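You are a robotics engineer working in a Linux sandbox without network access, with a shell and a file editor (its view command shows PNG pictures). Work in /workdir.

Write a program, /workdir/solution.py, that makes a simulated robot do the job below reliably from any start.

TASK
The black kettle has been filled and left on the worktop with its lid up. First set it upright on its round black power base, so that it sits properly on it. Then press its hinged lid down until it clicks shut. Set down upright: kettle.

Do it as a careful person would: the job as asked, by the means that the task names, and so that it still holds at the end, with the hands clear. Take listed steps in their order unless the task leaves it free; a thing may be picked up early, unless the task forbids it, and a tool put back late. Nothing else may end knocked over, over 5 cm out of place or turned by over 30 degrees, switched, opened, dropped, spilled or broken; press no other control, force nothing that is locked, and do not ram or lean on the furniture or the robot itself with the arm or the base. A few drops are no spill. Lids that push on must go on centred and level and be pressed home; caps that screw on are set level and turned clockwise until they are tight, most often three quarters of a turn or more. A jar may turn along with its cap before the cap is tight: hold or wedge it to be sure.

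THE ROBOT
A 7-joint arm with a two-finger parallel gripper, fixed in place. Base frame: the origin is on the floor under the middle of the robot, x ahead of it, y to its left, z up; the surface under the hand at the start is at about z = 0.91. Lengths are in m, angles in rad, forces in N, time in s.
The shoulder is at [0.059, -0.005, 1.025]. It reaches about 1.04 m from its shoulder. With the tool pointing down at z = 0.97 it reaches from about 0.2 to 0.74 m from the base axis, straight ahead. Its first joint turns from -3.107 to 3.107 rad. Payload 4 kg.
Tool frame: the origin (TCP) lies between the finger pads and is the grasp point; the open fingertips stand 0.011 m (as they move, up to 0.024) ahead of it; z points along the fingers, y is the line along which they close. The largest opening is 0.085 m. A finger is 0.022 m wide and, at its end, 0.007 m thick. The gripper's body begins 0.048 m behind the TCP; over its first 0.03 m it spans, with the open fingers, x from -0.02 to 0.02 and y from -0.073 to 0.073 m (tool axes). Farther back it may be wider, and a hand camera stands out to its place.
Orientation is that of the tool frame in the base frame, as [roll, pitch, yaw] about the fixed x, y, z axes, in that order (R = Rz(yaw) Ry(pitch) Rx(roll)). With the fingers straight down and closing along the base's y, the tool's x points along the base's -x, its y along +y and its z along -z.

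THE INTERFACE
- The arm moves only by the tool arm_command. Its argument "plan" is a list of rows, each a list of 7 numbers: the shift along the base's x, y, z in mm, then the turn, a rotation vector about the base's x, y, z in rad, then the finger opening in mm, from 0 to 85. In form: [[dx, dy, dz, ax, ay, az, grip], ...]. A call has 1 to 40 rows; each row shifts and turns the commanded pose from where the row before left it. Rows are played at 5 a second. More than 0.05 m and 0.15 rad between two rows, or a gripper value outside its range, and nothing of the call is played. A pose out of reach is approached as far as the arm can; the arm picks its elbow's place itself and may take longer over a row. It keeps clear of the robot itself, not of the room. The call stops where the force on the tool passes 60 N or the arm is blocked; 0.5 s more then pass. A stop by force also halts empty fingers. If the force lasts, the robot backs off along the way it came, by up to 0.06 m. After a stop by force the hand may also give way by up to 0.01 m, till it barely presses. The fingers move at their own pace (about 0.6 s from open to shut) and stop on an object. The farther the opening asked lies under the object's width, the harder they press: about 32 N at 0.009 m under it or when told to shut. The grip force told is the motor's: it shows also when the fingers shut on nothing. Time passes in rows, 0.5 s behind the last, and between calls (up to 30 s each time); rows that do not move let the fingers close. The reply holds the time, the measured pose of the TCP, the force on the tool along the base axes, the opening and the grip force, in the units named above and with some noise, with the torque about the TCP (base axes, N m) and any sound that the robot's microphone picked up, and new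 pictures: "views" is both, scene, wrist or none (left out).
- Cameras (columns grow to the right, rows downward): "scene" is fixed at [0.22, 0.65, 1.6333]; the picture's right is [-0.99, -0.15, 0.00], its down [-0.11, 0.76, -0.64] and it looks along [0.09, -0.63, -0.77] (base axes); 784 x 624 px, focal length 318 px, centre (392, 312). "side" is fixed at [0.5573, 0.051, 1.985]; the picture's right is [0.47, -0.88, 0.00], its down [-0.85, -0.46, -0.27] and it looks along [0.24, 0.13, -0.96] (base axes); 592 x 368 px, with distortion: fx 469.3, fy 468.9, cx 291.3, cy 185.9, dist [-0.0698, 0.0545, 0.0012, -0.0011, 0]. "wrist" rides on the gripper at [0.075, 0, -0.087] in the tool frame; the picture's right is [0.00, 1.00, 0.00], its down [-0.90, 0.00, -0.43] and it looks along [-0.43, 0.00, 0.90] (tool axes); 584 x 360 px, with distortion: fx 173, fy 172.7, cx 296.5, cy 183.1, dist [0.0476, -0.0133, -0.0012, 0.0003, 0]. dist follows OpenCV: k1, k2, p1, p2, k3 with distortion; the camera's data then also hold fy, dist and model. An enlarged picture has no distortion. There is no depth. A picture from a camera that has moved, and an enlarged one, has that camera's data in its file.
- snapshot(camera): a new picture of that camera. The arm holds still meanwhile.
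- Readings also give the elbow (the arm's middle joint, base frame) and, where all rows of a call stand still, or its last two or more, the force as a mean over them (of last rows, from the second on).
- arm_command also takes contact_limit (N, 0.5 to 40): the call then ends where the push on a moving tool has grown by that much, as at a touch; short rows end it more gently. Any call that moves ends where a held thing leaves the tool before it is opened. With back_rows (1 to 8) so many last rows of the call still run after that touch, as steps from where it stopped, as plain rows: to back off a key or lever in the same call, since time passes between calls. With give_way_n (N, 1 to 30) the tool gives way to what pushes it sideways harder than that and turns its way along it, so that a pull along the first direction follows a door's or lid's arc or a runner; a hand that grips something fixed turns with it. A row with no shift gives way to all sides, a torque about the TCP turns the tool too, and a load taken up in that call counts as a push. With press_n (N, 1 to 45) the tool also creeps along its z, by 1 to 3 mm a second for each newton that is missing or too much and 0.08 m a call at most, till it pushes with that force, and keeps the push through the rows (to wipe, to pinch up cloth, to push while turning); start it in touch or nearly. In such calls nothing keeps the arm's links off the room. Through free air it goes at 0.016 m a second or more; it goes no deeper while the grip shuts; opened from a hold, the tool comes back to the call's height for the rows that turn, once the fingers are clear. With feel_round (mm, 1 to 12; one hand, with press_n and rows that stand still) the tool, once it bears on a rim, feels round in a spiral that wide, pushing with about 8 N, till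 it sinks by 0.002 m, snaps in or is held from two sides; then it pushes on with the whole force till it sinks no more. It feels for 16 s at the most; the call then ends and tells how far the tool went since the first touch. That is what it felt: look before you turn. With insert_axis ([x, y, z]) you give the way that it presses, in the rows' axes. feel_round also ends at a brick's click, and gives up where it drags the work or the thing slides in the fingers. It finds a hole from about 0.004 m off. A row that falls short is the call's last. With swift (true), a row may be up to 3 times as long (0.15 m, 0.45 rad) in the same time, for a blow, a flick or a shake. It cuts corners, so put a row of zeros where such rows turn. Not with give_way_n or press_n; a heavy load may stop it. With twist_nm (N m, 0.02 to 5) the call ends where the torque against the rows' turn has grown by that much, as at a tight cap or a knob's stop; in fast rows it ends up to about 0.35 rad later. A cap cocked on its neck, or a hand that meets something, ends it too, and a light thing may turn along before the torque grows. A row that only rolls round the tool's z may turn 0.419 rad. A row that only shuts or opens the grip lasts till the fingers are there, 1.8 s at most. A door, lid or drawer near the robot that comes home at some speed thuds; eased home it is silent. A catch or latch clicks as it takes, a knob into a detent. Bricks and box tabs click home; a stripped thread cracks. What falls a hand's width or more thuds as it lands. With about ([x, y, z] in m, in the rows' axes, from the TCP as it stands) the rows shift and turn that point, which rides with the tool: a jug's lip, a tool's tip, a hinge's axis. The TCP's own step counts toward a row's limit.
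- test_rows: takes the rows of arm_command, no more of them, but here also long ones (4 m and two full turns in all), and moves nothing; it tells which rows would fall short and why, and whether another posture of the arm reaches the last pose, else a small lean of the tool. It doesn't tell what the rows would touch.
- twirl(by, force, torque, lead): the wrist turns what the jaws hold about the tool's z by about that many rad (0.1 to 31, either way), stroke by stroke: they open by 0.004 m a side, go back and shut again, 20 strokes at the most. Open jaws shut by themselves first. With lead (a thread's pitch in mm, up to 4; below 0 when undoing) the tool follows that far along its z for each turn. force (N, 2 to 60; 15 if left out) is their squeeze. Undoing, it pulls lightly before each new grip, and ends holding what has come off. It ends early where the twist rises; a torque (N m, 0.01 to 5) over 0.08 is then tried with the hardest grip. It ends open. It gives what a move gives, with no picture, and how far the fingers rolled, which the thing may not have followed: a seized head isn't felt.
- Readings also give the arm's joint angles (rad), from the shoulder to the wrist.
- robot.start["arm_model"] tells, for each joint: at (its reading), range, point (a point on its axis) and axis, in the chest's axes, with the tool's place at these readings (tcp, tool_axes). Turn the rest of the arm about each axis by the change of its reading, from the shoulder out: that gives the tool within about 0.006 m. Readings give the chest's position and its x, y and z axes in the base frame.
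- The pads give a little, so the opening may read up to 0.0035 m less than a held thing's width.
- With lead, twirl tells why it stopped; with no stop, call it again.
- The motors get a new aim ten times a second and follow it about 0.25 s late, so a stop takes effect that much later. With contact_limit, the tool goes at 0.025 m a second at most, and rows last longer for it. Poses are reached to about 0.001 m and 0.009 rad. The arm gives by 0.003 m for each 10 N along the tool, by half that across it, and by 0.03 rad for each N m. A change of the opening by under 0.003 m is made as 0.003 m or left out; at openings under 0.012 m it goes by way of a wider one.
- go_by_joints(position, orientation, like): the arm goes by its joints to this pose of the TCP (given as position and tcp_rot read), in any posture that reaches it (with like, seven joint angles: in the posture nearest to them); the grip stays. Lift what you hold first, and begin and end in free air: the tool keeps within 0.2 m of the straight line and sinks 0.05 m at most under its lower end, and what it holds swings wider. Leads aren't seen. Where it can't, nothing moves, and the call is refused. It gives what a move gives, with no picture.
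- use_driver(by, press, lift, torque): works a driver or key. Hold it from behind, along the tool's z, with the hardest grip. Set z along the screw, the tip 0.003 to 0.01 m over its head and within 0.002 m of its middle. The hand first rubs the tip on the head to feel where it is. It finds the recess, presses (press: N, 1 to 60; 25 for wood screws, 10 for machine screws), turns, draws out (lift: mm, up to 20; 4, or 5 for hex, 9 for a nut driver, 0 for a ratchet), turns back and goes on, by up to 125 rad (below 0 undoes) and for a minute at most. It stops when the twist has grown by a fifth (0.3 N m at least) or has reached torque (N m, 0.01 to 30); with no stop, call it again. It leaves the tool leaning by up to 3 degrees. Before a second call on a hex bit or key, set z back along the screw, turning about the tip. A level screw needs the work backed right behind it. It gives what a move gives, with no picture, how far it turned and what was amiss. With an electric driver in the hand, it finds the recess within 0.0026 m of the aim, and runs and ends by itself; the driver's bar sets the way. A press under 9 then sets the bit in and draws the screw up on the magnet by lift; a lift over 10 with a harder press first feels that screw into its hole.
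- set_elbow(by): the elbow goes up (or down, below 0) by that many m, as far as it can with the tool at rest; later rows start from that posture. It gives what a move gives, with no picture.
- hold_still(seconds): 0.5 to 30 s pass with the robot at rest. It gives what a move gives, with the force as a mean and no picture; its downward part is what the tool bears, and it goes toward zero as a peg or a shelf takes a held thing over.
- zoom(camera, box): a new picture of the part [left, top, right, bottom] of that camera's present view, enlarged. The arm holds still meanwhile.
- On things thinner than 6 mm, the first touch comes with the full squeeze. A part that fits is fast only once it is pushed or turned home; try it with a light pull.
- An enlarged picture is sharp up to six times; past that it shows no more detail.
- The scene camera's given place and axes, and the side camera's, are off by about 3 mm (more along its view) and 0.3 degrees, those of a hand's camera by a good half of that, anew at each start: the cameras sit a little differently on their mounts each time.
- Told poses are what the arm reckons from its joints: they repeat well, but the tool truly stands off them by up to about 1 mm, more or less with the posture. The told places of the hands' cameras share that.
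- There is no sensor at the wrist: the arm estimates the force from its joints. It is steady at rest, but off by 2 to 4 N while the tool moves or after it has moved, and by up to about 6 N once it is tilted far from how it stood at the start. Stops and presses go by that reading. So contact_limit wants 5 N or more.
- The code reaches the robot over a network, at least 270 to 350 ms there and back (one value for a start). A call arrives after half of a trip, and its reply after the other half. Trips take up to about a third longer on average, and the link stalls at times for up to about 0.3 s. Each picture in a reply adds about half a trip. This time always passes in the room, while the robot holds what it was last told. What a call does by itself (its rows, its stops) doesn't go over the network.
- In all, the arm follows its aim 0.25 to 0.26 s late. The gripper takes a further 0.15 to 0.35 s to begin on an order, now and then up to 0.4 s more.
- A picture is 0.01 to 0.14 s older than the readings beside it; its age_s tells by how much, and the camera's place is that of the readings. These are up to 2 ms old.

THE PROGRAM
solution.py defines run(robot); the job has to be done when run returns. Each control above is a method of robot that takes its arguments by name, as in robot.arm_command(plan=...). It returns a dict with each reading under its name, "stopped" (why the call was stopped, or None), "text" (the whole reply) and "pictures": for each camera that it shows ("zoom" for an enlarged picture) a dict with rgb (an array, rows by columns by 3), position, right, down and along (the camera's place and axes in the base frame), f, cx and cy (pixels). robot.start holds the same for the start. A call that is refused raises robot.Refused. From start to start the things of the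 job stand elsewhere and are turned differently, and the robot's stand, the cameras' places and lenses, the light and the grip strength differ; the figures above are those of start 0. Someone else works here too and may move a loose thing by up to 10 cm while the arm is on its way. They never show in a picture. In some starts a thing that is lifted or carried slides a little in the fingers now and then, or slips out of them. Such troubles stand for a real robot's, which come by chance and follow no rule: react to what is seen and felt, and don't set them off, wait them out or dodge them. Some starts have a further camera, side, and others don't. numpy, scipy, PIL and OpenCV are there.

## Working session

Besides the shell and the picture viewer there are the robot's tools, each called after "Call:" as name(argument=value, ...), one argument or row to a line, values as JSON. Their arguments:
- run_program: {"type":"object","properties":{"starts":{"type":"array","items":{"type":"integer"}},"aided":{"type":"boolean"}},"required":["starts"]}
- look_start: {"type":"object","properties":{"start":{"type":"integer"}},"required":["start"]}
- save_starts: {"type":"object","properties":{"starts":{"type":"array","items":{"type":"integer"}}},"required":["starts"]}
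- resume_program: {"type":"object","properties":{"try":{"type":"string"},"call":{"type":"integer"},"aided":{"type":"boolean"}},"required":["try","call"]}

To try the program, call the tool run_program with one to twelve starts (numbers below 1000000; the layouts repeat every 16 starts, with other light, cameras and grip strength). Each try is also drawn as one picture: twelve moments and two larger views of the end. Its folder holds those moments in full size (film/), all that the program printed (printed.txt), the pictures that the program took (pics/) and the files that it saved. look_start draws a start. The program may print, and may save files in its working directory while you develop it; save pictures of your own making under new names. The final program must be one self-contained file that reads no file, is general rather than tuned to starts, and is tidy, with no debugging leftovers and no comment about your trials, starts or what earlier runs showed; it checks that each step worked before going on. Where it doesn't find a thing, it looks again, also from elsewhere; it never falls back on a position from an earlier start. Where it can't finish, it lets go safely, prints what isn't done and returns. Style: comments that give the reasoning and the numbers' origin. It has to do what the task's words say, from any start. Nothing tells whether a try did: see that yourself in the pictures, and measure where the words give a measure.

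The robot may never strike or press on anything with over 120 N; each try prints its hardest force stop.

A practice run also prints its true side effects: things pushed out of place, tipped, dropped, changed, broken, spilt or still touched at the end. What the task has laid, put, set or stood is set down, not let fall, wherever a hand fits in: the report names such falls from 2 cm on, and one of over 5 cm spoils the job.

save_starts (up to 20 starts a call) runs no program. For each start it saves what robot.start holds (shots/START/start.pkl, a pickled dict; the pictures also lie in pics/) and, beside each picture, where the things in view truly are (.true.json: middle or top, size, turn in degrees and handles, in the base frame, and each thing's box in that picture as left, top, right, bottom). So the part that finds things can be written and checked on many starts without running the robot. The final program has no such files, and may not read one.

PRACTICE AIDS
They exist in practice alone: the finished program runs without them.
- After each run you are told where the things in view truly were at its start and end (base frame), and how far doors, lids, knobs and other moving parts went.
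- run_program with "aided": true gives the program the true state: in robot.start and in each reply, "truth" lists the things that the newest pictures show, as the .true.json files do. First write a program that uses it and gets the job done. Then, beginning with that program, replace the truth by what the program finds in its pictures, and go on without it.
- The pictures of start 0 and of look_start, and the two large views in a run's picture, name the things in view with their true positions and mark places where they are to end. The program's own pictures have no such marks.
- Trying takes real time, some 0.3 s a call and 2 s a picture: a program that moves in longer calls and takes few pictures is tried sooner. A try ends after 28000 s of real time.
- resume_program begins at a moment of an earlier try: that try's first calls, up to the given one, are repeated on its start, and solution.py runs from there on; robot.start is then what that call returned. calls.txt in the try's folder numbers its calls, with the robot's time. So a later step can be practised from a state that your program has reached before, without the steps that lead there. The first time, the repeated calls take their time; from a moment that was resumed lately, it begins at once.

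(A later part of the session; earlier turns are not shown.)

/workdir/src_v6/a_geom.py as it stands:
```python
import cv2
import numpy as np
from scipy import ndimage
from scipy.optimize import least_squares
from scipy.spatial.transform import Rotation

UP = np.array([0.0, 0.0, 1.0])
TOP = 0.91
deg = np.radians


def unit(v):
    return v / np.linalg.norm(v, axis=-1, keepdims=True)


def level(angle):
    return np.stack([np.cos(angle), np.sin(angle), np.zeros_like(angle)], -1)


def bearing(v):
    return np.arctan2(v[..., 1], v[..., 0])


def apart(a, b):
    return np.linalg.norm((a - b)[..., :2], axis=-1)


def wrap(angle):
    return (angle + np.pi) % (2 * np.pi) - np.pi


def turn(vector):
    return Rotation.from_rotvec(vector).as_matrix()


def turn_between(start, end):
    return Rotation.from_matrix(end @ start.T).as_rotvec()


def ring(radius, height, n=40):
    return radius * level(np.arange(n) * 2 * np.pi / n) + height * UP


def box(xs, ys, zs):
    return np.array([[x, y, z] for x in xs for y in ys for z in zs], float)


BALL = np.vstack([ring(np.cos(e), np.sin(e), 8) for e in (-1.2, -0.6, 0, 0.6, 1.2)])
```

```bash
cd /workdir && cat src/a_geom.py src/b_shapes.py src/c_view.py
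```

```text
"""Sets the filled kettle on its power base, then presses its lid shut.

The program goes round one loop: look, do the step that is still open, look again. So every step is checked, and a
kettle that has slipped or a thing that someone has moved needs no more than another round.

Seeing: the outlines of the kettle and its base are fitted to the wrist and scene pictures together.
Carrying: the handle is wedged slantwise between the pads. The kettle travels under 4 cm above the worktop, so that
it cannot fall far, and in short hops, with a look at it and at the base after each.
Shutting: the shut fingers tip the lid over, then press its knob, harder and harder, until the click is heard.

Lengths are in m, angles in rad and places in the robot's base frame, unless a comment says otherwise.
"""
from contextlib import suppress
from itertools import product

import cv2
import numpy as np
from scipy import ndimage
from scipy.linalg import block_diag
from scipy.optimize import least_squares
from scipy.spatial.transform import Rotation

# ----------------------------------------------------------------------------------------------------------------------
# Geometry
# ----------------------------------------------------------------------------------------------------------------------

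UP = np.array([0.0, 0.0, 1.0])
TOP = 0.91  # height of the worktop, from the task
deg = np.radians


def unit(v):
    return v / np.linalg.norm(v, axis=-1, keepdims=True)


def level(angle):
    """The level unit vector at this angle from x."""
    return np.stack([np.cos(angle), np.sin(angle), np.zeros_like(angle)], -1)


def bearing(v):
    """The angle of a vector from x, seen from above."""
    return np.arctan2(v[..., 1], v[..., 0])


def apart(a, b):
    """The distance of two points, seen from above; apart(a, 0) is that from the robot's axis."""
    return np.linalg.norm((a - b)[..., :2], axis=-1)


def wrap(angle):
    return (angle + np.pi) % (2 * np.pi) - np.pi


def turn(vector):
    """The matrix of a rotation vector."""
    return Rotation.from_rotvec(vector).as_matrix()


def turn_between(start, end):
    """The rotation vector that takes one set of axes to another."""
    return Rotation.from_matrix(end @ start.T).as_rotvec()


def ring(radius, height, n=40):
    return radius * level(np.arange(n) * 2 * np.pi / n) + height * UP


def box(xs, ys, zs):
    return np.array([[x, y, z] for x in xs for y in ys for z in zs], float)


def plane(middle, half, step=0.01):
    """A square, level grid of points."""
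    span = np.arange(-half, half + step / 2, step)
    return middle + np.stack(np.meshgrid(span, span, [0.0], indexing='ij'), -1)[:, :, 0]


BALL = np.vstack([ring(np.cos(e), np.sin(e), 8) for e in (-1.2, -0.6, 0, 0.6, 1.2)])  # points on a unit sphere


# ----------------------------------------------------------------------------------------------------------------------
# Shapes: lists of convex parts, each given by its corners. The sizes of the kettle and its base are triangulated from
# pictures of them. The kettle's frame has its origin in the middle of the foot and its x towards the handle.
# ----------------------------------------------------------------------------------------------------------------------

FOOT = 0.078  # radius of the kettle's foot
HANDLE = np.array([(60, 178), (80, 181), (98, 180), (114, 172), (121, 158), (125, 113),
                   (126, 71), (119, 53), (104, 43), (74, 38)]) / 1000  # the handle's middle line, as x and z
BAR = 0.011  # radius of the handle's round bar
HINGE = np.array([0.0615, 0, 0.199])
LID_UP = deg(82)
RIM, SEAT = 0.023, 0.017  # the base is a shallow dish: heights of its rim and of its floor
IN_SEAT = 0.011  # the foot has 6 mm of play in the seat, and the rim's slope guides it in from 5 mm farther off
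OVERLAP = 0.17  # with their middles nearer than this, the foot reaches over the base (radius 0.09)


def kettle_parts(lid):
    """The kettle with its lid open by this angle; the figures are in mm."""
    body = np.vstack([ring(r, z) for r, z in ((76, 0), (78, 4), (78, 16), (60.5, 191), (57, 196))])
    spout = np.vstack([box([x], (-y, y), [z]) for x, y, z in ((-75, 4, 199), (-52, 25, 198), (-64, 5, 165))])
    switch = box((97, 125), (-11.5, 11.5), (20, 25)) @ turn(deg(-60) * UP).T
    plate = np.vstack([ring(58, 198.5), ring(58, 201), [(-13, 0, 213)]])
    plate[:, 0] = np.maximum(plate[:, 0], -42)  # the lid is cut off straight at the spout
    knob = np.vstack([ring(11, 217, 16), ring(11, 225, 16)]) + (-13, 0, 0)
    hoops = [ring(BAR, 0, 16) @ turn([0, np.arctan2(dx, dz), 0]).T + (x, 0, z)
             for (x, z), (dx, dz) in zip(HANDLE, np.gradient(HANDLE, axis=0))]
    return ([p / 1000 for p in (body, spout, switch)]
            + [(p / 1000 - HINGE) @ turn([0, lid, 0]).T + HINGE for p in (plate, knob)]
            + [np.vstack(pair) for pair in zip(hoops, hoops[1:])])


def base_parts():
    return [np.vstack([ring(r, z, 48) for r, z in ((0.09, 0), (0.09, 0.012), (0.0885, RIM))])]


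def hand_parts(gap):
    """The hand in the tool frame; the figures are in mm, from the robot's description and its outline in pictures."""
    g = 1000 * gap
    tip = 24.5 - 13.5 * (g / 85) ** 2.6  # the fingertips advance from 11 to 24 mm as they shut
    parts = []
    for side in (-1, 1):
        pad = np.vstack([box((-11, 11), (g / 2, g / 2 + 7), [tip]),
                         box((-11, 11), (g / 2, g / 2 + 13), (tip - 7, tip - 38))])
        link = np.vstack([box((-w, w), [y], [z]) for w, y, z in (
            (19, g / 2, tip - 40), (13, g / 2 + 13, tip - 36), (13, g / 2 + 29, tip - 48),
            (13, 62 + g / 12, -60 - 0.3 * g), (13, 40, -95), (19, 6, -80))])
        parts += [pad * [1, side, 1], link * [1, side, 1]]
    palm = np.vstack([box((-20, 20), (-20, 20), [-48]), box((-30, 30), (-42, 42), (-80, -105))])
    camera = np.vstack([box((64, 97), (-13, 13), (-112, -82)), box([30], (-8, 8), (-126, -114))])
    housings = box((-54, -30), (-22, 22), (-122, -82)), box((30, 76), (-46, 46), (-170, -135))
    wrist = np.vstack([ring(42, -100, 12), ring(42, -260, 12)])
    return [p / 1000 for p in (*parts, palm, camera, *housings, wrist)]


class Thing:
    """A shape at a place, and how well the last fit bore that place out."""

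    def __init__(self, parts, foot, axes):
        self.parts, self.foot, self.axes = parts, np.array(foot, float), axes
        self.pivot = np.zeros(3)  # the point, in its own frame, that a fit turns it about
        self.seen = 0  # how many points of its outline were in view
        self.support = 0.0  # the share of them that lay on an edge in the pictures
        self.top_support = 0.0  # the same for the points that only a raised lid has

    def copy(self):
        return Thing(self.parts, self.foot, self.axes)

    def placed(self):
        return [p @ self.axes.T + self.foot for p in self.parts]

    def pose(self, local):
        """A tool pose (TCP, axes) in the thing's frame, brought into the base frame."""
        return self.foot + self.axes @ local[0], self.axes @ local[1]

    @property
    def yaw(self):
        return bearing(self.axes[:, 0])

    @property
    def tilt(self):
        return np.arccos(min(1.0, self.axes[2, 2]))


# ----------------------------------------------------------------------------------------------------------------------
# Fitting outlines to pictures
# ----------------------------------------------------------------------------------------------------------------------

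# How far the fit may move a thing: standard deviations of the shifts along, and the turns about, x, y and z.
STANDING = (0.05, 0.05, 1e-4, 1e-4, 1e-4, 0.5)  # the kettle on the worktop
RAISED = (0.02, 0.02, 0.003, 0.04, 0.04, 0.2)  # the kettle on the base, where it may lean
HELD = (0.002, 0.002, 0.008, 0.02, 0.02, 0.15)  # in the fingers it can slide down the bar and swing about it
LYING = (0.05, 0.05, 1e-4, 1e-4, 1e-4, 1e-4)  # the round base
NUDGED = (0.008, 0.008, *LYING[2:])  # the base, whose place was known a moment ago

# How far from the outline each round of the fit looks for an edge. The narrow search keeps the kettle's foot from
# being drawn to the base's rim, which is 12 mm farther out.
WIDE = (0.012, 0.012, 0.008, 0.006, 0.004, 0.003, 0.003)
NARROW = (0.008, 0.006, 0.005, 0.004, 0.003, 0.003)

# Shadows and dark things behind it hide part of an outline, so a right fit has a support of 0.4 to 0.7 only;
# stray edges give a wrong one up to about 0.2.
FOUND, CHANCE = 0.3, 0.2


class View:
    """A picture without distortion, with the robot's own parts blanked out (as NaN)."""

    def __init__(self, picture, mount_error=0.0, robot_parts=()):
        self.eye = np.array(picture['position'], float)
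        self.axes = np.array([picture['right'], picture['down'], picture['along']], float)
        self.f = picture['f']
        self.centre = np.array([picture['cx'], picture['cy']], float) - 0.5  # pixels' middles at whole numbers
        self.mount_error = mount_error  # by how much the line of sight may be off
        self.rgb = np.ascontiguousarray(picture['rgb'])
        hidden = np.zeros(self.rgb.shape[:2], np.uint8)
        if 'dist' in picture:
            (cx, cy), f = self.centre, self.f
            lens, ideal = (np.array([[f, 0, cx], [0, fy, cy], [0, 0, 1]]) for fy in (picture.get('fy', f), f))
            self.rgb = cv2.undistort(self.rgb, lens, np.array(picture['dist'], float), None, ideal)
            hidden[ndimage.binary_opening(self.rgb.max(2) == 0, np.ones((3, 3)))] = 1  # the empty margin that leaves
        for part in robot_parts:
            if self.depth(part).max() > 0.01:
                self.paint(hidden, part)
        # In logarithms, a step is the same under any light and colour cast; the 10 damps the grain in the dark.
        self.shades = np.log(cv2.GaussianBlur(self.rgb.astype(np.float32), (0, 0), 0.9) + 10)
        self.shades[cv2.dilate(hidden, np.ones((5, 5), np.uint8)) > 0] = np.nan
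        # Kettle and base are dark and neutral, worktop and tiles lighter and warm: 0.7 brightness + 1.3 red over blue.
        self.tone = self.shades @ np.float32([2.0, 0.0, -1.3])

    def depth(self, points):
        return (points - self.eye) @ self.axes[2]

    def project(self, points):
        local = (points - self.eye) @ self.axes.T
        return self.centre + self.f * local[..., :2] / np.maximum(local[..., 2:], 0.005)

    def paint(self, mask, part):
        cv2.fillConvexPoly(mask, cv2.convexHull(self.project(part).astype(np.int32)), 1)

    def sample(self, pixels, image=None):
        image = self.tone if image is None else image
        values = ndimage.map_coordinates(image, pixels.reshape(-1, 2).T[::-1], order=1, cval=np.nan)
        return values.reshape(pixels.shape[:-1])


def outline(view, things, spacing=0.005):
    """Points along the things' joint outline, its outward normals in the picture, and whose each point is."""
    hulls, found = [], []
    for index, thing in enumerate(things):
        for part in thing.placed():
            part = part[view.depth(part) > 0.01]
            if len(part) < 4:
                continue
            pixels = view.project(part)
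            a = cv2.convexHull(pixels.astype(np.float32), returnPoints=False)[:, 0]
            b = np.roll(a, -1)
            normal = unit((pixels[b] - pixels[a]) @ [[0, -1], [1, 0]] + 1e-9)
            hulls.append((normal, (normal * pixels[a]).sum(1)))
            length = np.linalg.norm(pixels[b] - pixels[a], axis=1) * view.depth(part[a]) / view.f
            ends = np.r_[0, np.cumsum(length)]
            at = np.arange(spacing / 2, ends[-1], spacing)
            edge = np.searchsorted(ends, at) - 1
            share = ((at - ends[edge]) / length[edge])[:, None]
            found.append(np.column_stack([part[a[edge]] * (1 - share) + part[b[edge]] * share,
                                          normal[edge], np.full(len(edge), index)]))
    if not found:
        return np.zeros((0, 3)), np.zeros((0, 2)), np.zeros(0, int)
    found = np.vstack(found)
    points, normals = found[:, :3], found[:, 3:5]
    # Black on black shows no edge: a point counts only if 2 mm beyond it lies neither another part nor the robot.
    outside = view.project(points) + normals * (0.002 * view.f / view.depth(points))[:, None]
    keep = np.isfinite(view.sample(outside))
    for normal, offset in hulls:
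        keep &= (outside @ normal.T - offset).max(1) > 0
    return points[keep], normals[keep], found[keep, 5].astype(int)


def find_edges(view, points, normals, reach):
    """How far along its normal the picture's edge lies from each point, and how clear that edge is (0 to 1)."""
    scale = view.f / view.depth(points)
    steps = np.linspace(-reach, reach, 25)
    half = np.maximum(1.0, scale * max(0.0008, reach / 10))[:, None, None] * normals[:, None]
    along = (0.0015 * scale)[:, None, None] * (normals @ [[0, 1], [-1, 0]])[:, None]
    line = view.project(points)[:, None] + (scale[:, None] * steps)[..., None] * normals[:, None]
    rise = sum(view.sample(line + half + k * along) - view.sample(line - half + k * along) for k in (-1, 0, 1)) / 3
    rise = np.nan_to_num(np.maximum(rise, -0.4 * rise))  # a fall counts less: it needs a gleam or a darker background
    peak = (rise[:, 1:-1] >= rise[:, :-2]) & (rise[:, 1:-1] > rise[:, 2:])
    best = 1 + (peak * rise[:, 1:-1] * np.exp(-(steps[1:-1] / reach) ** 2)).argmax(1)  # near peaks are preferred
    before, at, after = (rise[np.arange(len(best)), best + k] for k in (-1, 0, 1))
    vertex = np.clip(0.5 * (after - before) / (2 * at - before - after + 1e-6), -0.5, 0.5)  # of the parabola
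    clarity = np.clip((at - 0.04) / 0.2, 0, 1)  # a step of 4 % is mere grain, one of a quarter a sure edge
    return steps[best] + (steps[1] - steps[0]) * vertex, peak.any(1) * clarity


def edge_equations(view, things, others, reach):
    """For each outline point: how six moves of each thing and two of the camera shift it; then the shift it needs,
    its edge's clarity, whose point it is and its height."""
    points, normals, owner = outline(view, [*things, *others])
    points, normals, owner = (a[owner < len(things)] for a in (points, normals, owner))
    slope = ((view.project(points) - view.centre) * normals).sum(1) / view.f
    outward = np.column_stack([normals, -slope]) @ view.axes
    levers = [np.cross(points - thing.foot - thing.axes @ thing.pivot, outward) for thing in things]
    by_things = np.hstack([(owner == i)[:, None] * np.hstack([outward, lever]) for i, lever in enumerate(levers)])
    by_camera = normals * view.depth(points)[:, None]
    return by_things, by_camera, *find_edges(view, points, normals, reach), owner, points[:, 2]


def fit(things, slack, views, others=(), reaches=WIDE):
    """Moves the things until their outlines lie on edges in all views, and sets their support. The others only hide
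    them. Each camera's line of sight may give way by its mount's error; how far it did is returned."""
    if not views:
        return np.zeros((1, 2))
    n = 6 * len(things)
    sigma = np.r_[np.ravel(slack), np.repeat([view.mount_error for view in views], 2)]
    moved = np.zeros(len(sigma))
    for reach in reaches:
        equations = []
        for view, skew in zip(views, moved[n:].reshape(-1, 2)):
            centre, view.centre = view.centre, view.centre + view.f * skew
            equations.append(edge_equations(view, things, others, reach))
            view.centre = centre
        by_things, by_camera, *rest = zip(*equations)
        rows = np.hstack([np.vstack(by_things), block_diag(*by_camera)])
        errors, clarity, owners, heights = map(np.concatenate, rest)
        # Least squares, reweighted so that stray edges drop out. Neighbouring points err alike, so each is trusted
        # to 3 mm only.
        step = np.zeros(len(sigma))
        for width in (reach, reach / 2, reach / 3, reach / 3):
            weighted = rows.T * clarity / (1 + ((errors - rows @ step) / width) ** 2) ** 2 / 0.003 ** 2
            step = np.linalg.solve(weighted @ rows + np.diag(sigma ** -2.0), weighted @ errors - moved / sigma ** 2)
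        moved += step
        for thing, (shift, spin) in zip(things, step[:n].reshape(-1, 2, 3)):
            pivot = thing.foot + thing.axes @ thing.pivot + shift
            thing.axes = turn(spin) @ thing.axes
            thing.foot = pivot - thing.axes @ thing.pivot
    agree = clarity * np.exp(-((errors - rows @ step) / 0.0015) ** 2)  # 1.5 mm: how true the shapes are
    for i, thing in enumerate(things):
        own = owners == i
        top = own & (heights > thing.foot[2] + 0.235)  # 1 cm above the knob of a shut lid
        thing.seen = own.sum()
        thing.support = agree[own].sum() / (own.sum() + 10)  # the added counts keep a few points from proving much
        thing.top_support = agree[top].sum() / (top.sum() + 3)
    return moved[n:].reshape(-1, 2)


def best_fit(guesses, slack, views, others=(), **how):
    for guess in guesses:
        fit([guess], [slack], views, others, **how)
    return max(guesses, key=lambda guess: guess.support)
```

```bash
cd /workdir && cat src/e_arm.py; cat dev/h.py; cat dev/final.sh; cat dev/build.sh; ls dev; ls -d runs/* 2>/dev/null | tail -20; ls
```

```text
# ----------------------------------------------------------------------------------------------------------------------
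# The arm. A pose is a pair: the TCP and the tool's axes as the columns of a matrix.
# ----------------------------------------------------------------------------------------------------------------------

# Free moves keep the hand in the layer of air above the open lid (1.23 when the kettle is on its base) and under the
# cooker hood (1.535, from 0.38 off the robot's axis) and the wall cupboards (1.43, from 0.62 off it).
FLOOR = 1.24
CEILING = (0.34, 0.38, 0.54, 0.60), (1.70, 1.52, 1.52, 1.41)  # distances from the axis, and the height allowed there
HIGH = 1.28  # the TCP's height in that layer


def aim(azimuth, pitch, roll=0.0):
    """Tool axes for fingers that point along the azimuth and down by the pitch, with the camera on top."""
    forward = level(azimuth) * np.cos(pitch) - UP * np.sin(pitch)
    across = level(azimuth - np.pi / 2)
    return np.column_stack([np.cross(across, forward), across, forward]) @ turn(roll * UP)


def backed(pose, by=0.09):
    """The pose drawn back, level, from where the fingers point."""
    return pose[0] - by * level(bearing(pose[1][:, 2])), pose[1]


class Arm:
    """Moves, readings and pictures."""

    def __init__(self, robot):
        self.robot, self.reading, self.model = robot, robot.start, robot.start['arm_model']
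        self.grip = 85  # the opening last asked for, in mm
        self.clicked = False  # whether a click has been heard
        self.chest = np.array(robot.start['chest position'])
        shoulder, elbow, wrist = np.array(self.model['point'])[[1, 3, 5]]
        self.shoulder = shoulder + self.chest
        self.upper, self.fore, self.hand = np.linalg.norm(np.diff([shoulder, elbow, wrist, self.model['tcp']], axis=0),
                                                          axis=1)
        self.bulk = np.vstack([*hand_parts(0.085), 0.055 * BALL - self.hand * UP])  # the hand and the wrist joint
        self.cameras = {name: View(robot.start['pictures'][name]) for name in ('wrist', 'scene')}
        self.wrist_eye = (self.cameras['wrist'].eye - self.tcp) @ self.axes
        self.wrist_axes = self.cameras['wrist'].axes @ self.axes
        # The scene camera is said to be off by 0.3 degrees and 3 mm, together 0.007 rad at its distance.
        self.scene_skew, self.scene_error = np.zeros(2), 0.007

    @property
    def tcp(self):
        return np.array(self.reading['position'])

    @property
    def axes(self):
        return Rotation.from_euler('xyz', self.reading['tcp_rot']).as_matrix()

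    @property
    def gap(self):
        return self.reading['finger_gap']

    def at(self, tcp, axes):
        return np.linalg.norm(self.tcp - tcp) < 0.02 and np.linalg.norm(turn_between(self.axes, axes)) < 0.1

    def call(self, control, **arguments):
        reply = getattr(self.robot, control)(**arguments)
        self.reading = {**self.reading, **reply}
        self.clicked |= any(line.startswith('heard') and 'click' in line for line in reply['text'].splitlines())
        return reply

    def forward(self, joints):
        """The pose for these joint angles, or the poses for many sets of them."""
        tcp, axes = np.array(self.model['tcp']), np.array(self.model['tool_axes']).T
        for i in reversed(range(7)):
            point = self.model['point'][i]
            step = turn(np.multiply.outer(joints[..., i] - self.model['at'][i], self.model['axis'][i]))
            tcp, axes = point + (step @ (tcp - point)[..., None])[..., 0], step @ axes
        return tcp + self.chest, axes

    def posture(self, tcp, axes, elbow_out=0.0):
        """Joint angles for a pose, with the elbow on top or swung aside by an angle; None if it is out of reach."""
        reach = tcp - self.hand * axes[:, 2] - self.shoulder
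        length = np.linalg.norm(reach)
        if not 0.262 < length < self.upper + self.fore - 0.008:  # short of the elbow's stop, and of full stretch
            return None
        elbow = np.arccos((length ** 2 - self.upper ** 2 - self.fore ** 2) / (2 * self.upper * self.fore))
        lean = np.arccos(reach[2] / length) - np.arcsin(self.fore * np.sin(elbow) / length)
        upper = turn(elbow_out * reach / length) @ turn(bearing(reach) * UP) @ turn([0, lean, 0])
        shoulder = Rotation.from_matrix(upper).as_euler('ZYZ') * [1, 1, -1] if elbow_out else (bearing(reach), lean, 0)
        rest = turn([0, -elbow, 0]) @ upper.T @ axes @ turn(np.pi * UP)
        wrists = [(np.arctan2(-s * rest[1, 2], s * rest[0, 2]), s * np.arccos(np.clip(rest[2, 2], -1, 1)),
                   np.arctan2(-s * rest[2, 1], -s * rest[2, 0])) for s in (1, -1)]
        wrist = min(wrists, key=lambda w: w[0] ** 2 + w[2] ** 2)  # of the two, the less twisted
        return np.r_[shoulder, elbow, wrist] if abs(wrist[1]) < 1.8 else None  # the wrist bends to 2.04

    def reaches(self, *poses):
        return all(self.posture(*pose) is not None for pose in poses)

    def in_reach(self, poses):
        """The first poses of a path, as far as the arm can follow them, and back off, without a leap of its joints."""
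        reached, last = [], None
        for pose in poses:
            joints = self.posture(*pose)
            if joints is None or not self.reaches(backed(pose)) or reached and abs(joints - last).max() > 0.6:
                break
            reached, last = [*reached, pose], joints
        return reached

    def move(self, *poses, speed=0.15, grip=None, rest=1, **guard):
        """Goes straight through the poses and stands still for some rows. False if the arm was stopped."""
        self.grip = self.grip if grip is None else grip
        rows, tcp, axes = [], self.tcp, self.axes
        for next_tcp, next_axes in poses:
            shift, spin = next_tcp - tcp, turn_between(axes, next_axes)
            # Five rows a second; at the top speed a row is 0.03 m or 0.12 rad, within the 0.05 and 0.15 allowed.
            count = int(max(np.linalg.norm(shift), np.linalg.norm(spin) / 4) / (speed / 5)) + 1
            rows += [[*(1000 * shift / count).tolist(), *(spin / count).tolist(), self.grip]] * count
            tcp, axes = next_tcp, next_axes
        rows += [[0, 0, 0, 0, 0, 0, self.grip]] * rest
        replies = (self.call('arm_command', plan=rows[i:i + 40], **guard) for i in range(0, len(rows), 40))
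        return not any(reply['stopped'] for reply in replies)

    def shift(self, by, **how):
        return self.move((self.tcp + by, self.axes), **how)

        self.move(grip=opening, rest=6)  # the fingers begin up to 0.75 s late and need up to 0.6 s

    def intrusion(self, tcp, axes):
        """How far the hand sticks out of the free layer, for one pose or many."""
        points = tcp[..., None, :] + self.bulk @ np.swapaxes(axes, -1, -2)
        height = points[..., 2]
        return np.maximum(FLOOR - height, height - np.interp(apart(points, 0), *CEILING)).max(-1).clip(0)

    def detour(self, goal):
        """The postures to pass on the way to the goal's, as few as keep the hand in the free layer; [] if none do."""
        start = np.array(self.reading['joint angles'])
        low, high = np.array(self.model['range']).T
        allowed = self.intrusion(*self.forward(np.array([start, goal]))).max() + 0.005

        def stops(bends):
            line = np.linspace(start, goal, len(bends) // 7 + 2)[1:-1]
            return np.vstack([start, np.clip(line + bends.reshape(-1, 7), low + 0.05, high - 0.05), goal])

        def intrusions(bends):
            way = stops(bends)
            return self.intrusion(*self.forward(np.linspace(way[:-1], way[1:], 9).reshape(-1, 7)))

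        for count in range(4):
            bends = np.zeros(7 * count)
            if count:  # bending the way by a radian costs as much as 5 mm of intrusion
                bends = least_squares(lambda b: np.r_[intrusions(b), 0.005 * b], bends, max_nfev=25).x
            if intrusions(bends).max() < allowed:
                return stops(bends)[1:]
        return []

    def swing(self, tcp, axes, elbow_out=0.0):
        """Goes to a pose by the joints, so as to arrive in a known posture. False if it isn't there afterwards."""
        goal = self.posture(tcp, axes, elbow_out)
        way = [] if goal is None else self.detour(goal)
        with suppress(self.robot.Refused):
            for count, joints in enumerate(way, 1):
                position, orientation = (tcp, axes) if count == len(way) else self.forward(joints)
                if self.call('go_by_joints', position=position.tolist(), like=joints.tolist(),
                             orientation=Rotation.from_matrix(orientation).as_euler('xyz').tolist())['stopped']:
                    break
        return self.at(tcp, axes)

    def view(self, camera, around=None, radius=0.0):
        """A list with a new view, whole or enlarged to a ball round a point; empty if that ball isn't in sight."""
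        lens = self.cameras[camera]
        if camera == 'wrist':
            lens.eye, lens.axes = self.tcp + self.axes @ self.wrist_eye, self.wrist_axes @ self.axes.T
        if around is None:
            picture = self.call('snapshot', camera=camera)['pictures'][camera]
        else:
            pixels = lens.project(around + radius * BALL)
            low, high = np.clip([pixels.min(0), pixels.max(0)], 0, lens.rgb.shape[1::-1])
            if (high - low).min() < 20:
                return []
            picture = self.call('zoom', camera=camera, box=[int(x) for x in (*low, *high)])['pictures']['zoom']
        parts = [part @ self.axes.T + self.tcp for part in hand_parts(self.gap)]
        if camera == 'wrist':
            return [View(picture, 0.005, parts[:5])]  # its mount is better but nearer; it sees the fingers and palm
        joints = [self.tcp - self.hand * self.axes[:, 2], np.array(self.reading['elbow']), self.shoulder]
        parts += [np.vstack([a + 0.065 * BALL, b + 0.065 * BALL]) for a, b in zip(joints, joints[1:])]  # the links
        view = View(picture, self.scene_error, parts)
        view.centre += view.f * self.scene_skew
        return [view]

    def views(self, around=None, radius=0.0):
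        return self.view('wrist', around, radius) + self.view('scene', around, radius)
import sys,pickle,glob,time,json,copy
sys.path.insert(0,'/workdir/dev')
for f in ('src/a_geom.py','src/b_shapes.py','src/c_view.py','src/d_find.py','src/e_arm.py','src/f_job.py'): exec(open('/workdir/'+f).read())
from mos import mosaic
from kin import Kin
np.set_printoptions(precision=3,suppress=True,linewidth=200)
def data(s): return pickle.load(open(glob.glob(f'/workdir/runs/01[34]_start{s}/data.pkl')[0],'rb'))
def mkview(pic,cam,p,R,gap,q=None,K=None):
    parts=[x@R.T+p for x in hand_parts(gap)]
    if cam=='wrist': parts=parts[:5]
    elif K is not None:
        P=K.fk(q)[2]; ch=[p-0.26*R[:,2],P[5],P[3],P[1]]
        parts+=[np.vstack([a+0.065*BALL,b+0.065*BALL]) for a,b in zip(ch,ch[1:])]
    return View(pic,0.005 if cam=='wrist' else 0.007,parts)
def kin_of(s): return Kin(pickle.load(open(f'/workdir/shots/{s}/start.pkl','rb'))['arm_model'])
def dview(d,K): return mkview(d['pic'],d['cam'],d['p'],d['R'],d.get('gap',0.085),d['q'],K)
def tk(T):
    k=T['kettle']; a=deg(k['yaw']); c=np.array(k['centre'])-0.0315*level(a); c[2]=k['centre'][2]-0.098
    return Thing(kettle_parts(deg(T['kettle lid']['now'])),c,turn(a*UP))
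def tb(T): return Thing(base_parts(),np.r_[T['kettle base']['top'][:2],0.91],np.eye(3))
def draw(v,things,shift=(0,0),up=1):
    c=v.centre; v.centre=c+v.f*np.array(shift); im=v.rgb[:,:,::-1].copy(); im[np.isnan(v.tone)]//=2
    if up!=1: im=cv2.resize(im,None,fx=up,fy=up,interpolation=cv2.INTER_CUBIC)
    P,N,o=outline(v,things,0.004)
    for u in v.project(P): cv2.circle(im,tuple(int(x) for x in np.round(((u+.5)*up-.5)*16)),14,(0,255,0),-1,cv2.LINE_AA,4)
    v.centre=c; return im

def load(run): return pickle.load(open(glob.glob(f'/workdir/runs/{run}*/data.pkl')[0],'rb'))
SHOULDER=np.array([0.059,-0.005,1.025])
def vw(d):
    parts=[x@d['R'].T+d['p'] for x in hand_parts(d['gap'])]
    if d['cam']=='wrist': return View(d['pic'],0.005,parts[:5])
    J=[d['p']-0.31*d['R'][:,2],np.array(d['elbow']),SHOULDER]
    return View(d['pic'],0.007,parts+[np.vstack([a+0.065*BALL,b+0.065*BALL]) for a,b in zip(J,J[1:])])
def tk6(T):
    k=T['kettle']; l=T['kettle lid']; c=np.array(k['centre'])
    R=Rotation.align_vectors([np.array(k['handles'][0])-c,np.array(l['pivot'])-c,np.array(l['axis'])*0.1],[[0.094,0,0.015],[0.030,0,0.101],[0,0.1,0]])[0].as_matrix()
    return Thing(kettle_parts(deg(l['now'])),c-R@[0.0315,0,0.098],R)

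Job.log=lambda *a,**k: None
cd /workdir; cat src/[a-f]_*.py | grep -v '^ *self\.log(' > solution.py; python3 -c "import solution"; awk 'length>120{print "long: "FNR}' solution.py; python3 -m pyflakes solution.py 2>&1 | head; wc -l solution.py
cd /workdir; cat src/[a-f]_*.py dev/hook.py $1 > solution.py; python3 -c "import solution"
b1.py
b2.py
b3.py
basemove.py
brief.py
build.sh
clr.py
cordtop.py
e1.py
e2.py
e3.py
e4.py
e5.py
e6.py
e7.py
e8.py
final.sh
grips.py
h.py
hook.py
kin.py
lib.py
lid.py
mos.py
off.py
p1.py
q1.py
r1.py
regress.py
replan.py
rimfit.py
rimfit2.py
room.py
s1.py
s2.py
s3.py
s4.py
s5.py
s6.py
s7.py
shape0.py
shifted.py
show.sh
sim.py
sub.py
sweep.sh
t1.py
t10.py
t11.py
t12.py
t2.py
t3.py
t4.py
t5.py
t6.py
t7.py
t8.py
t9.py
tri.py
tri2.py
v13.py
vg.py
x1.py
x2.py
x3.py
x4.py
x_cord.py
x_moved.py
x_nolid.py
x_press.py
x_trouble.py
x_twist.py
runs/044_start14
runs/044_start2
runs/044_start45
runs/045_start14
runs/045_start34
runs/045_start46
runs/045_start61
runs/045_start62
runs/046_start112
runs/047_start112
runs/048_start112
runs/049_start112
runs/050_start118
runs/050_start119
runs/050_start121
runs/050_start124
runs/050_start125
runs/050_start129
runs/051_start40
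runs/051_start43
dev
final_v1.py
m.png
m1.png
m_scene.png
m_side.png
pics
runs
shots
solution.py
src
src_old
src_v2
src_v3
src_v4
src_v5
src_v6
start0
tab.py
```

```bash
cd /workdir && cat dev/hook.py; cat dev/x_trouble.py; cat dev/replan.py; cat dev/brief.py; ls runs | tr '\n' ' '
```

```text
# ---- development only ----
import pickle as _pk
np.set_printoptions(precision=1, suppress=True, linewidth=200)
_T = {}
_LOG = []
def _p(*a): _LOG.append(' '.join(str(x) for x in a))
_call, _view = Arm.call, Arm.view
_SAVED = []
def _fk(m, q, chest):
    R = np.eye(3); t = np.zeros(3); P = []
    for i in range(7):
        p = np.array(m['point'][i]) + chest; P.append(R @ p + t)
        r = turn(unit(np.array(m['axis'][i])) * (q[i] - m['at'][i])); t = t + R @ (p - r @ p); R = R @ r
    return R @ (np.array(m['tcp']) + chest) + t, R @ np.array(m['tool_axes']).T, P
def _c(self, control, **kw):
    q0 = np.array(self.reading['joint angles'])
    try: r = _call(self, control, **kw)
    except self.robot.Refused as e:
        _p('   REFUSED', control, e, np.round(kw.get('position', 0), 2).tolist(), np.round(kw.get('like', 0), 2).tolist()); raise
    if control == 'go_by_joints':
        q1 = np.array(r['joint angles']); pts = []
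        for s in np.linspace(0, 1, 15):
            p, R, P = _fk(self.robot.start['arm_model'], q0 + s * (q1 - q0), np.array(self.robot.start['chest position']))
            pts += [np.vstack(hand_parts(0.085)) @ R.T + p]
        pts = np.vstack(pts); far = apart(pts, 0) > 0.42
        _p('   swing', q0, q1, 'far top %.2f low %.2f' % (pts[far, 2].max(), pts[:, 2].min()))
    for t in r.get('truth') or []: _T.setdefault(t['name'], {}).update(t)
    if r.get('stopped'): _p('   STOP', r['stopped'][:90])
    for l in r['text'].splitlines():
        if l.startswith('heard'): _p('   ', l, r.get('time'))
    if control in ('zoom', 'snapshot'):
        _SAVED.append(dict(cam=kw['camera'], pic=r['pictures'].get('zoom') or r['pictures'][kw['camera']], p=self.tcp, R=self.axes, gap=self.reading['finger_gap'], elbow=self.reading['elbow'], time=self.reading['time'], truth=_pk.loads(_pk.dumps(_T))))
    return r
Arm.call = _c
def _true_kettle():
    k = _T['kettle']; l = _T['kettle lid']; c = np.array(k['centre'])
    R = Rotation.align_vectors([np.array(k['handles'][0]) - c, np.array(l['pivot']) - c, np.array(l['axis']) * 0.1], [[0.094, 0, 0.015], [0.030, 0, 0.101], [0, 0.1, 0]])[0].as_matrix()
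    return c - R @ [0.0315, 0, 0.098], R
def _lean(R):
    y = bearing(R[:, 0]); return np.degrees([R[:, 2] @ level(y), R[:, 2] @ level(y + np.pi / 2)])
def _log(self, tag, *a, seen=None, nudged=None):
    arm = self.arm; k, b = self.kettle, self.base; r = arm.reading
    if seen: k.support, b.support, b.seen = seen.support, nudged.support, nudged.seen
    s = '%5.1f %-9s %s' % (r['time'], tag, ' '.join(str(np.round(np.array(x) * 1.0, 2).tolist()) for x in a))
    if not a:
        s += 'K %s y%.0f ln%s s%.2f B s%.2f k-b%s' % ((k.foot * 1000).round().astype(int), np.degrees(k.yaw), _lean(k.axes), k.support, b.support, ((k.foot - b.foot) * 1000).round().astype(int))
        if 'kettle' in _T and 'kettle base' in _T:
            c, R = _true_kettle(); B = np.r_[(_T['kettle base'].get('top') or _T['kettle base']['centre'])[:2], TOP]
            s += ' | eK%s ey%.1f eB%s T k-b%s ln%s by%.0f lid%.0f' % (((k.foot - c) * 1000).round().astype(int), np.degrees(wrap(k.yaw - bearing(R[:, 0]))), ((b.foot - B)[:2] * 1000).round().astype(int), ((c - B) * 1000).round().astype(int), _lean(R), _T['kettle base']['yaw'], _T['kettle lid']['now'])
        s += ' n%d' % getattr(b, 'seen', 0) * (tag == 'hold') + ' | F%s g%.1f/%.0f' % (np.round(r['force']).astype(int), r['finger_gap'] * 1000, r['grip_force'])
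        if tag in ('ready', 'hold', 'swivelled', 'pushed'): s += ' q%s' % np.array(r['joint angles'])
    if _SAVED: _SAVED[-1].setdefault('tag', tag); _SAVED[-1].setdefault('skew', arm.scene_skew)
    _p(s)
Job.log = _log
_run = run
def run(robot):
    try: _run(robot)
    finally:
        _pk.dump(_SAVED, open('data.pkl', 'wb')); open('log.txt', 'w').write('\n'.join(_LOG) + '\n')

# pretend that things were moved: falsify the estimates once each
_look = Job.look
def _l(self):
    _look(self)
    self.nlook = getattr(self, 'nlook', 0) + 1
    rng = np.random.default_rng(int(abs(self.arm.robot.start['position'][1]) * 1e4))
    a = rng.uniform(0, 6.28, 2)
    if self.nlook == 1:
        self.kettle.foot = self.kettle.foot + 0.05 * level(bearing(self.kettle.foot) + np.pi + 0.8 * np.sin(a[0])); _p('0 fake kettle')
    elif not getattr(self, 'faked', 0) and self.liftable(self.kettle):
        d = rng.uniform(0.025, 0.09) * level(bearing(self.base.foot) + np.pi + 1.2 * np.sin(a[1]))
        self.faked = 1; self.base.foot = self.base.foot + d; _p('0 fake base', d * 1000)
Job.look = _l

_ch = Job.check_hold
def _c2(self):
    self.nch = getattr(self, 'nch', 0) + 1
    if getattr(self, 'nlook', 0) >= 3 and not getattr(self, 'dropped', 0) and self.nch > 6 and apart(self.kettle.foot, self.base.foot) > 0.2:
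        self.dropped = 1; _p('0 fake slip'); self.arm.set_grip(60); self.arm.set_grip(39)
    return _ch(self)
Job.check_hold = _c2
from h import *
class Rb:
    def __init__(s,n): s.start=pickle.load(open(f'/workdir/shots/{n}/start.pkl','rb'))
def setup(run):
    D=load(run); n=int(run.split('start')[1])%16
    i=[k for k,x in enumerate(D) if x.get('tag')=='base'][0]
    j=[k for k,x in enumerate(D) if x.get('tag')=='find'][0]
    job=Job(Rb(n))
    wide=[vw(D[i-3]),vw(D[i-2])]; z=[vw(D[i-1]),vw(D[i])]
    kv=[vw(D[j-1]),vw(D[j])]
    g=plane(np.r_[0.7,0,TOP],0.7)
    job.kettle=search_kettle(kv,g,LID_UP,None); job.base=search_base(z,g,job.kettle)
    job.worktop=Worktop(wide+wide[:1],job.base,job.kettle); job.cord=cord_on_seat(z[0],job.base)
    return job
if __name__=='__main__':
  ims=[]
  for run in sys.argv[1:]:
    job=setup(run); base=job.base
    st=job.plan_route()
    print(run,[np.r_[(k.foot-base.foot)[:2]*1000,np.degrees(k.yaw)].astype(int).tolist() for k in st], 'out %.0f'%np.degrees(bearing(base.foot)))
    out=bearing(base.foot)
    print('  liftable', [int(np.degrees(y-out)+.5) for y in out+deg(np.arange(60,200,5)) if job.liftable(upright(base.foot,y,SWEEP))])
    print('  lid ok', [int(np.degrees(y-out)+.5) for y in out+deg(np.arange(60,200,5)) if job.arm.reaches(*[upright(base.foot,y,SWEEP).pose(p) for p in (behind_lid(LID_UP,.045),PRESS)])])
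    im=np.where(job.worktop.room[...,None]>0,(220,220,220),(90,90,90)).astype(np.uint8); im=cv2.resize(im,None,fx=5,fy=5,interpolation=0)
    def P(p): c=(p-job.worktop.corner)/0.002+2.5; return (int(c[1]),int(c[0]))
    cv2.circle(im,P(base.foot),45,(0,0,0),1)
    for k in [job.kettle]+list(st):
        cv2.circle(im,P(k.foot),39,(0,0,255),1)
        pts=[k.foot+k.axes@np.array(p) for p in [(0.078,0,0),(0.137,0,0),(0.16,-0.02,0),(0.18,0.06,0),(0.16,0.12,0)]]
        cv2.polylines(im,[np.array([P(p) for p in pts])],False,(255,0,0),1)
    ims.append(im[::-1,::-1].copy())
  mosaic(ims,3,labels=sys.argv[1:])
import sys,glob,re
for pat in sys.argv[1:]:
  for d in sorted(glob.glob(f'/workdir/runs/{pat}*')):
    L=open(d+'/log.txt').read().splitlines(); out=[]; holds=0
    for i,l in enumerate(L):
        w=l.split()
        if not w or w[0]=='swing': continue
        if w[0]=='STOP':
            if 'as much as was asked' not in l: out.append('STOP(%s)'%l.split(':')[1][:22])
        elif w[0]=='REFUSED': out.append('R')
        elif w[0].startswith('heard'): out.append(' '.join(w[1:]))
        elif w[1]=='hold': holds+=1; out.append('h')
        elif w[1] in('find','kettle','ready'): out.append(w[1][0])
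        elif w[1] in('down','base'):
            m=re.search(r'k-b(\[[^]]*\])',l); t=re.search(r'T k-b(\[[^]]*\]) ln(\[[^]]*\])',l); s=re.search(r' s([\d.]+) B s([\d.]+)',l); ln=re.search(r' ln(\[[^]]*\])',l)
            out.append('%s@%.0f%s'%(w[1],float(w[0]),re.sub(r'\s+',' ',m[1]+ln[1]+(' T'+t[1]+t[2] if t else '')).replace('[ ','[')))
        elif w[1] in ('survey','swivelled','pushed'): out.append(w[1])
        else: out.append(' '.join(w[1:]))
    print('==',d.split('/')[-1],re.sub(r'(h )+',lambda m:'h%d '%(len(m[0])//2),' '.join(out)),open(d+'/printed.txt').read().strip())
002_start0 002_start4 002_start9 004_start8 005_start4 006_start8 007_start4 008_start24 009_start5 010_start4 011_start4 012_start14 013_start0 013_start1 013_start11 013_start13 013_start2 013_start5 013_start6 013_start7 014_start10 014_start12 014_start14 014_start15 014_start3 014_start4 014_start8 014_start9 015_start3 016_start13 016_start14 017_start10 017_start3 017_start8 018_start3 019_start13 019_start14 019_start2 020_start13 020_start14 020_start2 021_start13 022_start13 023_start13 023_start2 023_start7 024_start13 025_start14 026_start13 027_start13 028_start13 029_start13 030_start16 030_start17 030_start20 030_start21 030_start22 030_start25 031_start25 032_start25 033_start25 034_start21 034_start27 034_start28 034_start31 035_start18 035_start29 035_start30 035_start37 036_start32 036_start35 036_start39 036_start40 036_start41 036_start42 037_start40 037_start43 037_start52 038_start101 038_start102 038_start103 038_start104 038_start105 038_start106 038_start107 038_start108 039_start109 039_start110 039_start111 039_start112 039_start113 039_start114 039_start115 039_start116 040_start105 041_start105 042_start0 042_start13 042_start2 043_start109 043_start13 044_start13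 044_start14 044_start2 044_start45 045_start14 045_start34 045_start46 045_start61 045_start62 046_start112 047_start112 048_start112 049_start112 050_start118 050_start119 050_start121 050_start124 050_start125 050_start129 051_start40 051_start43 
```

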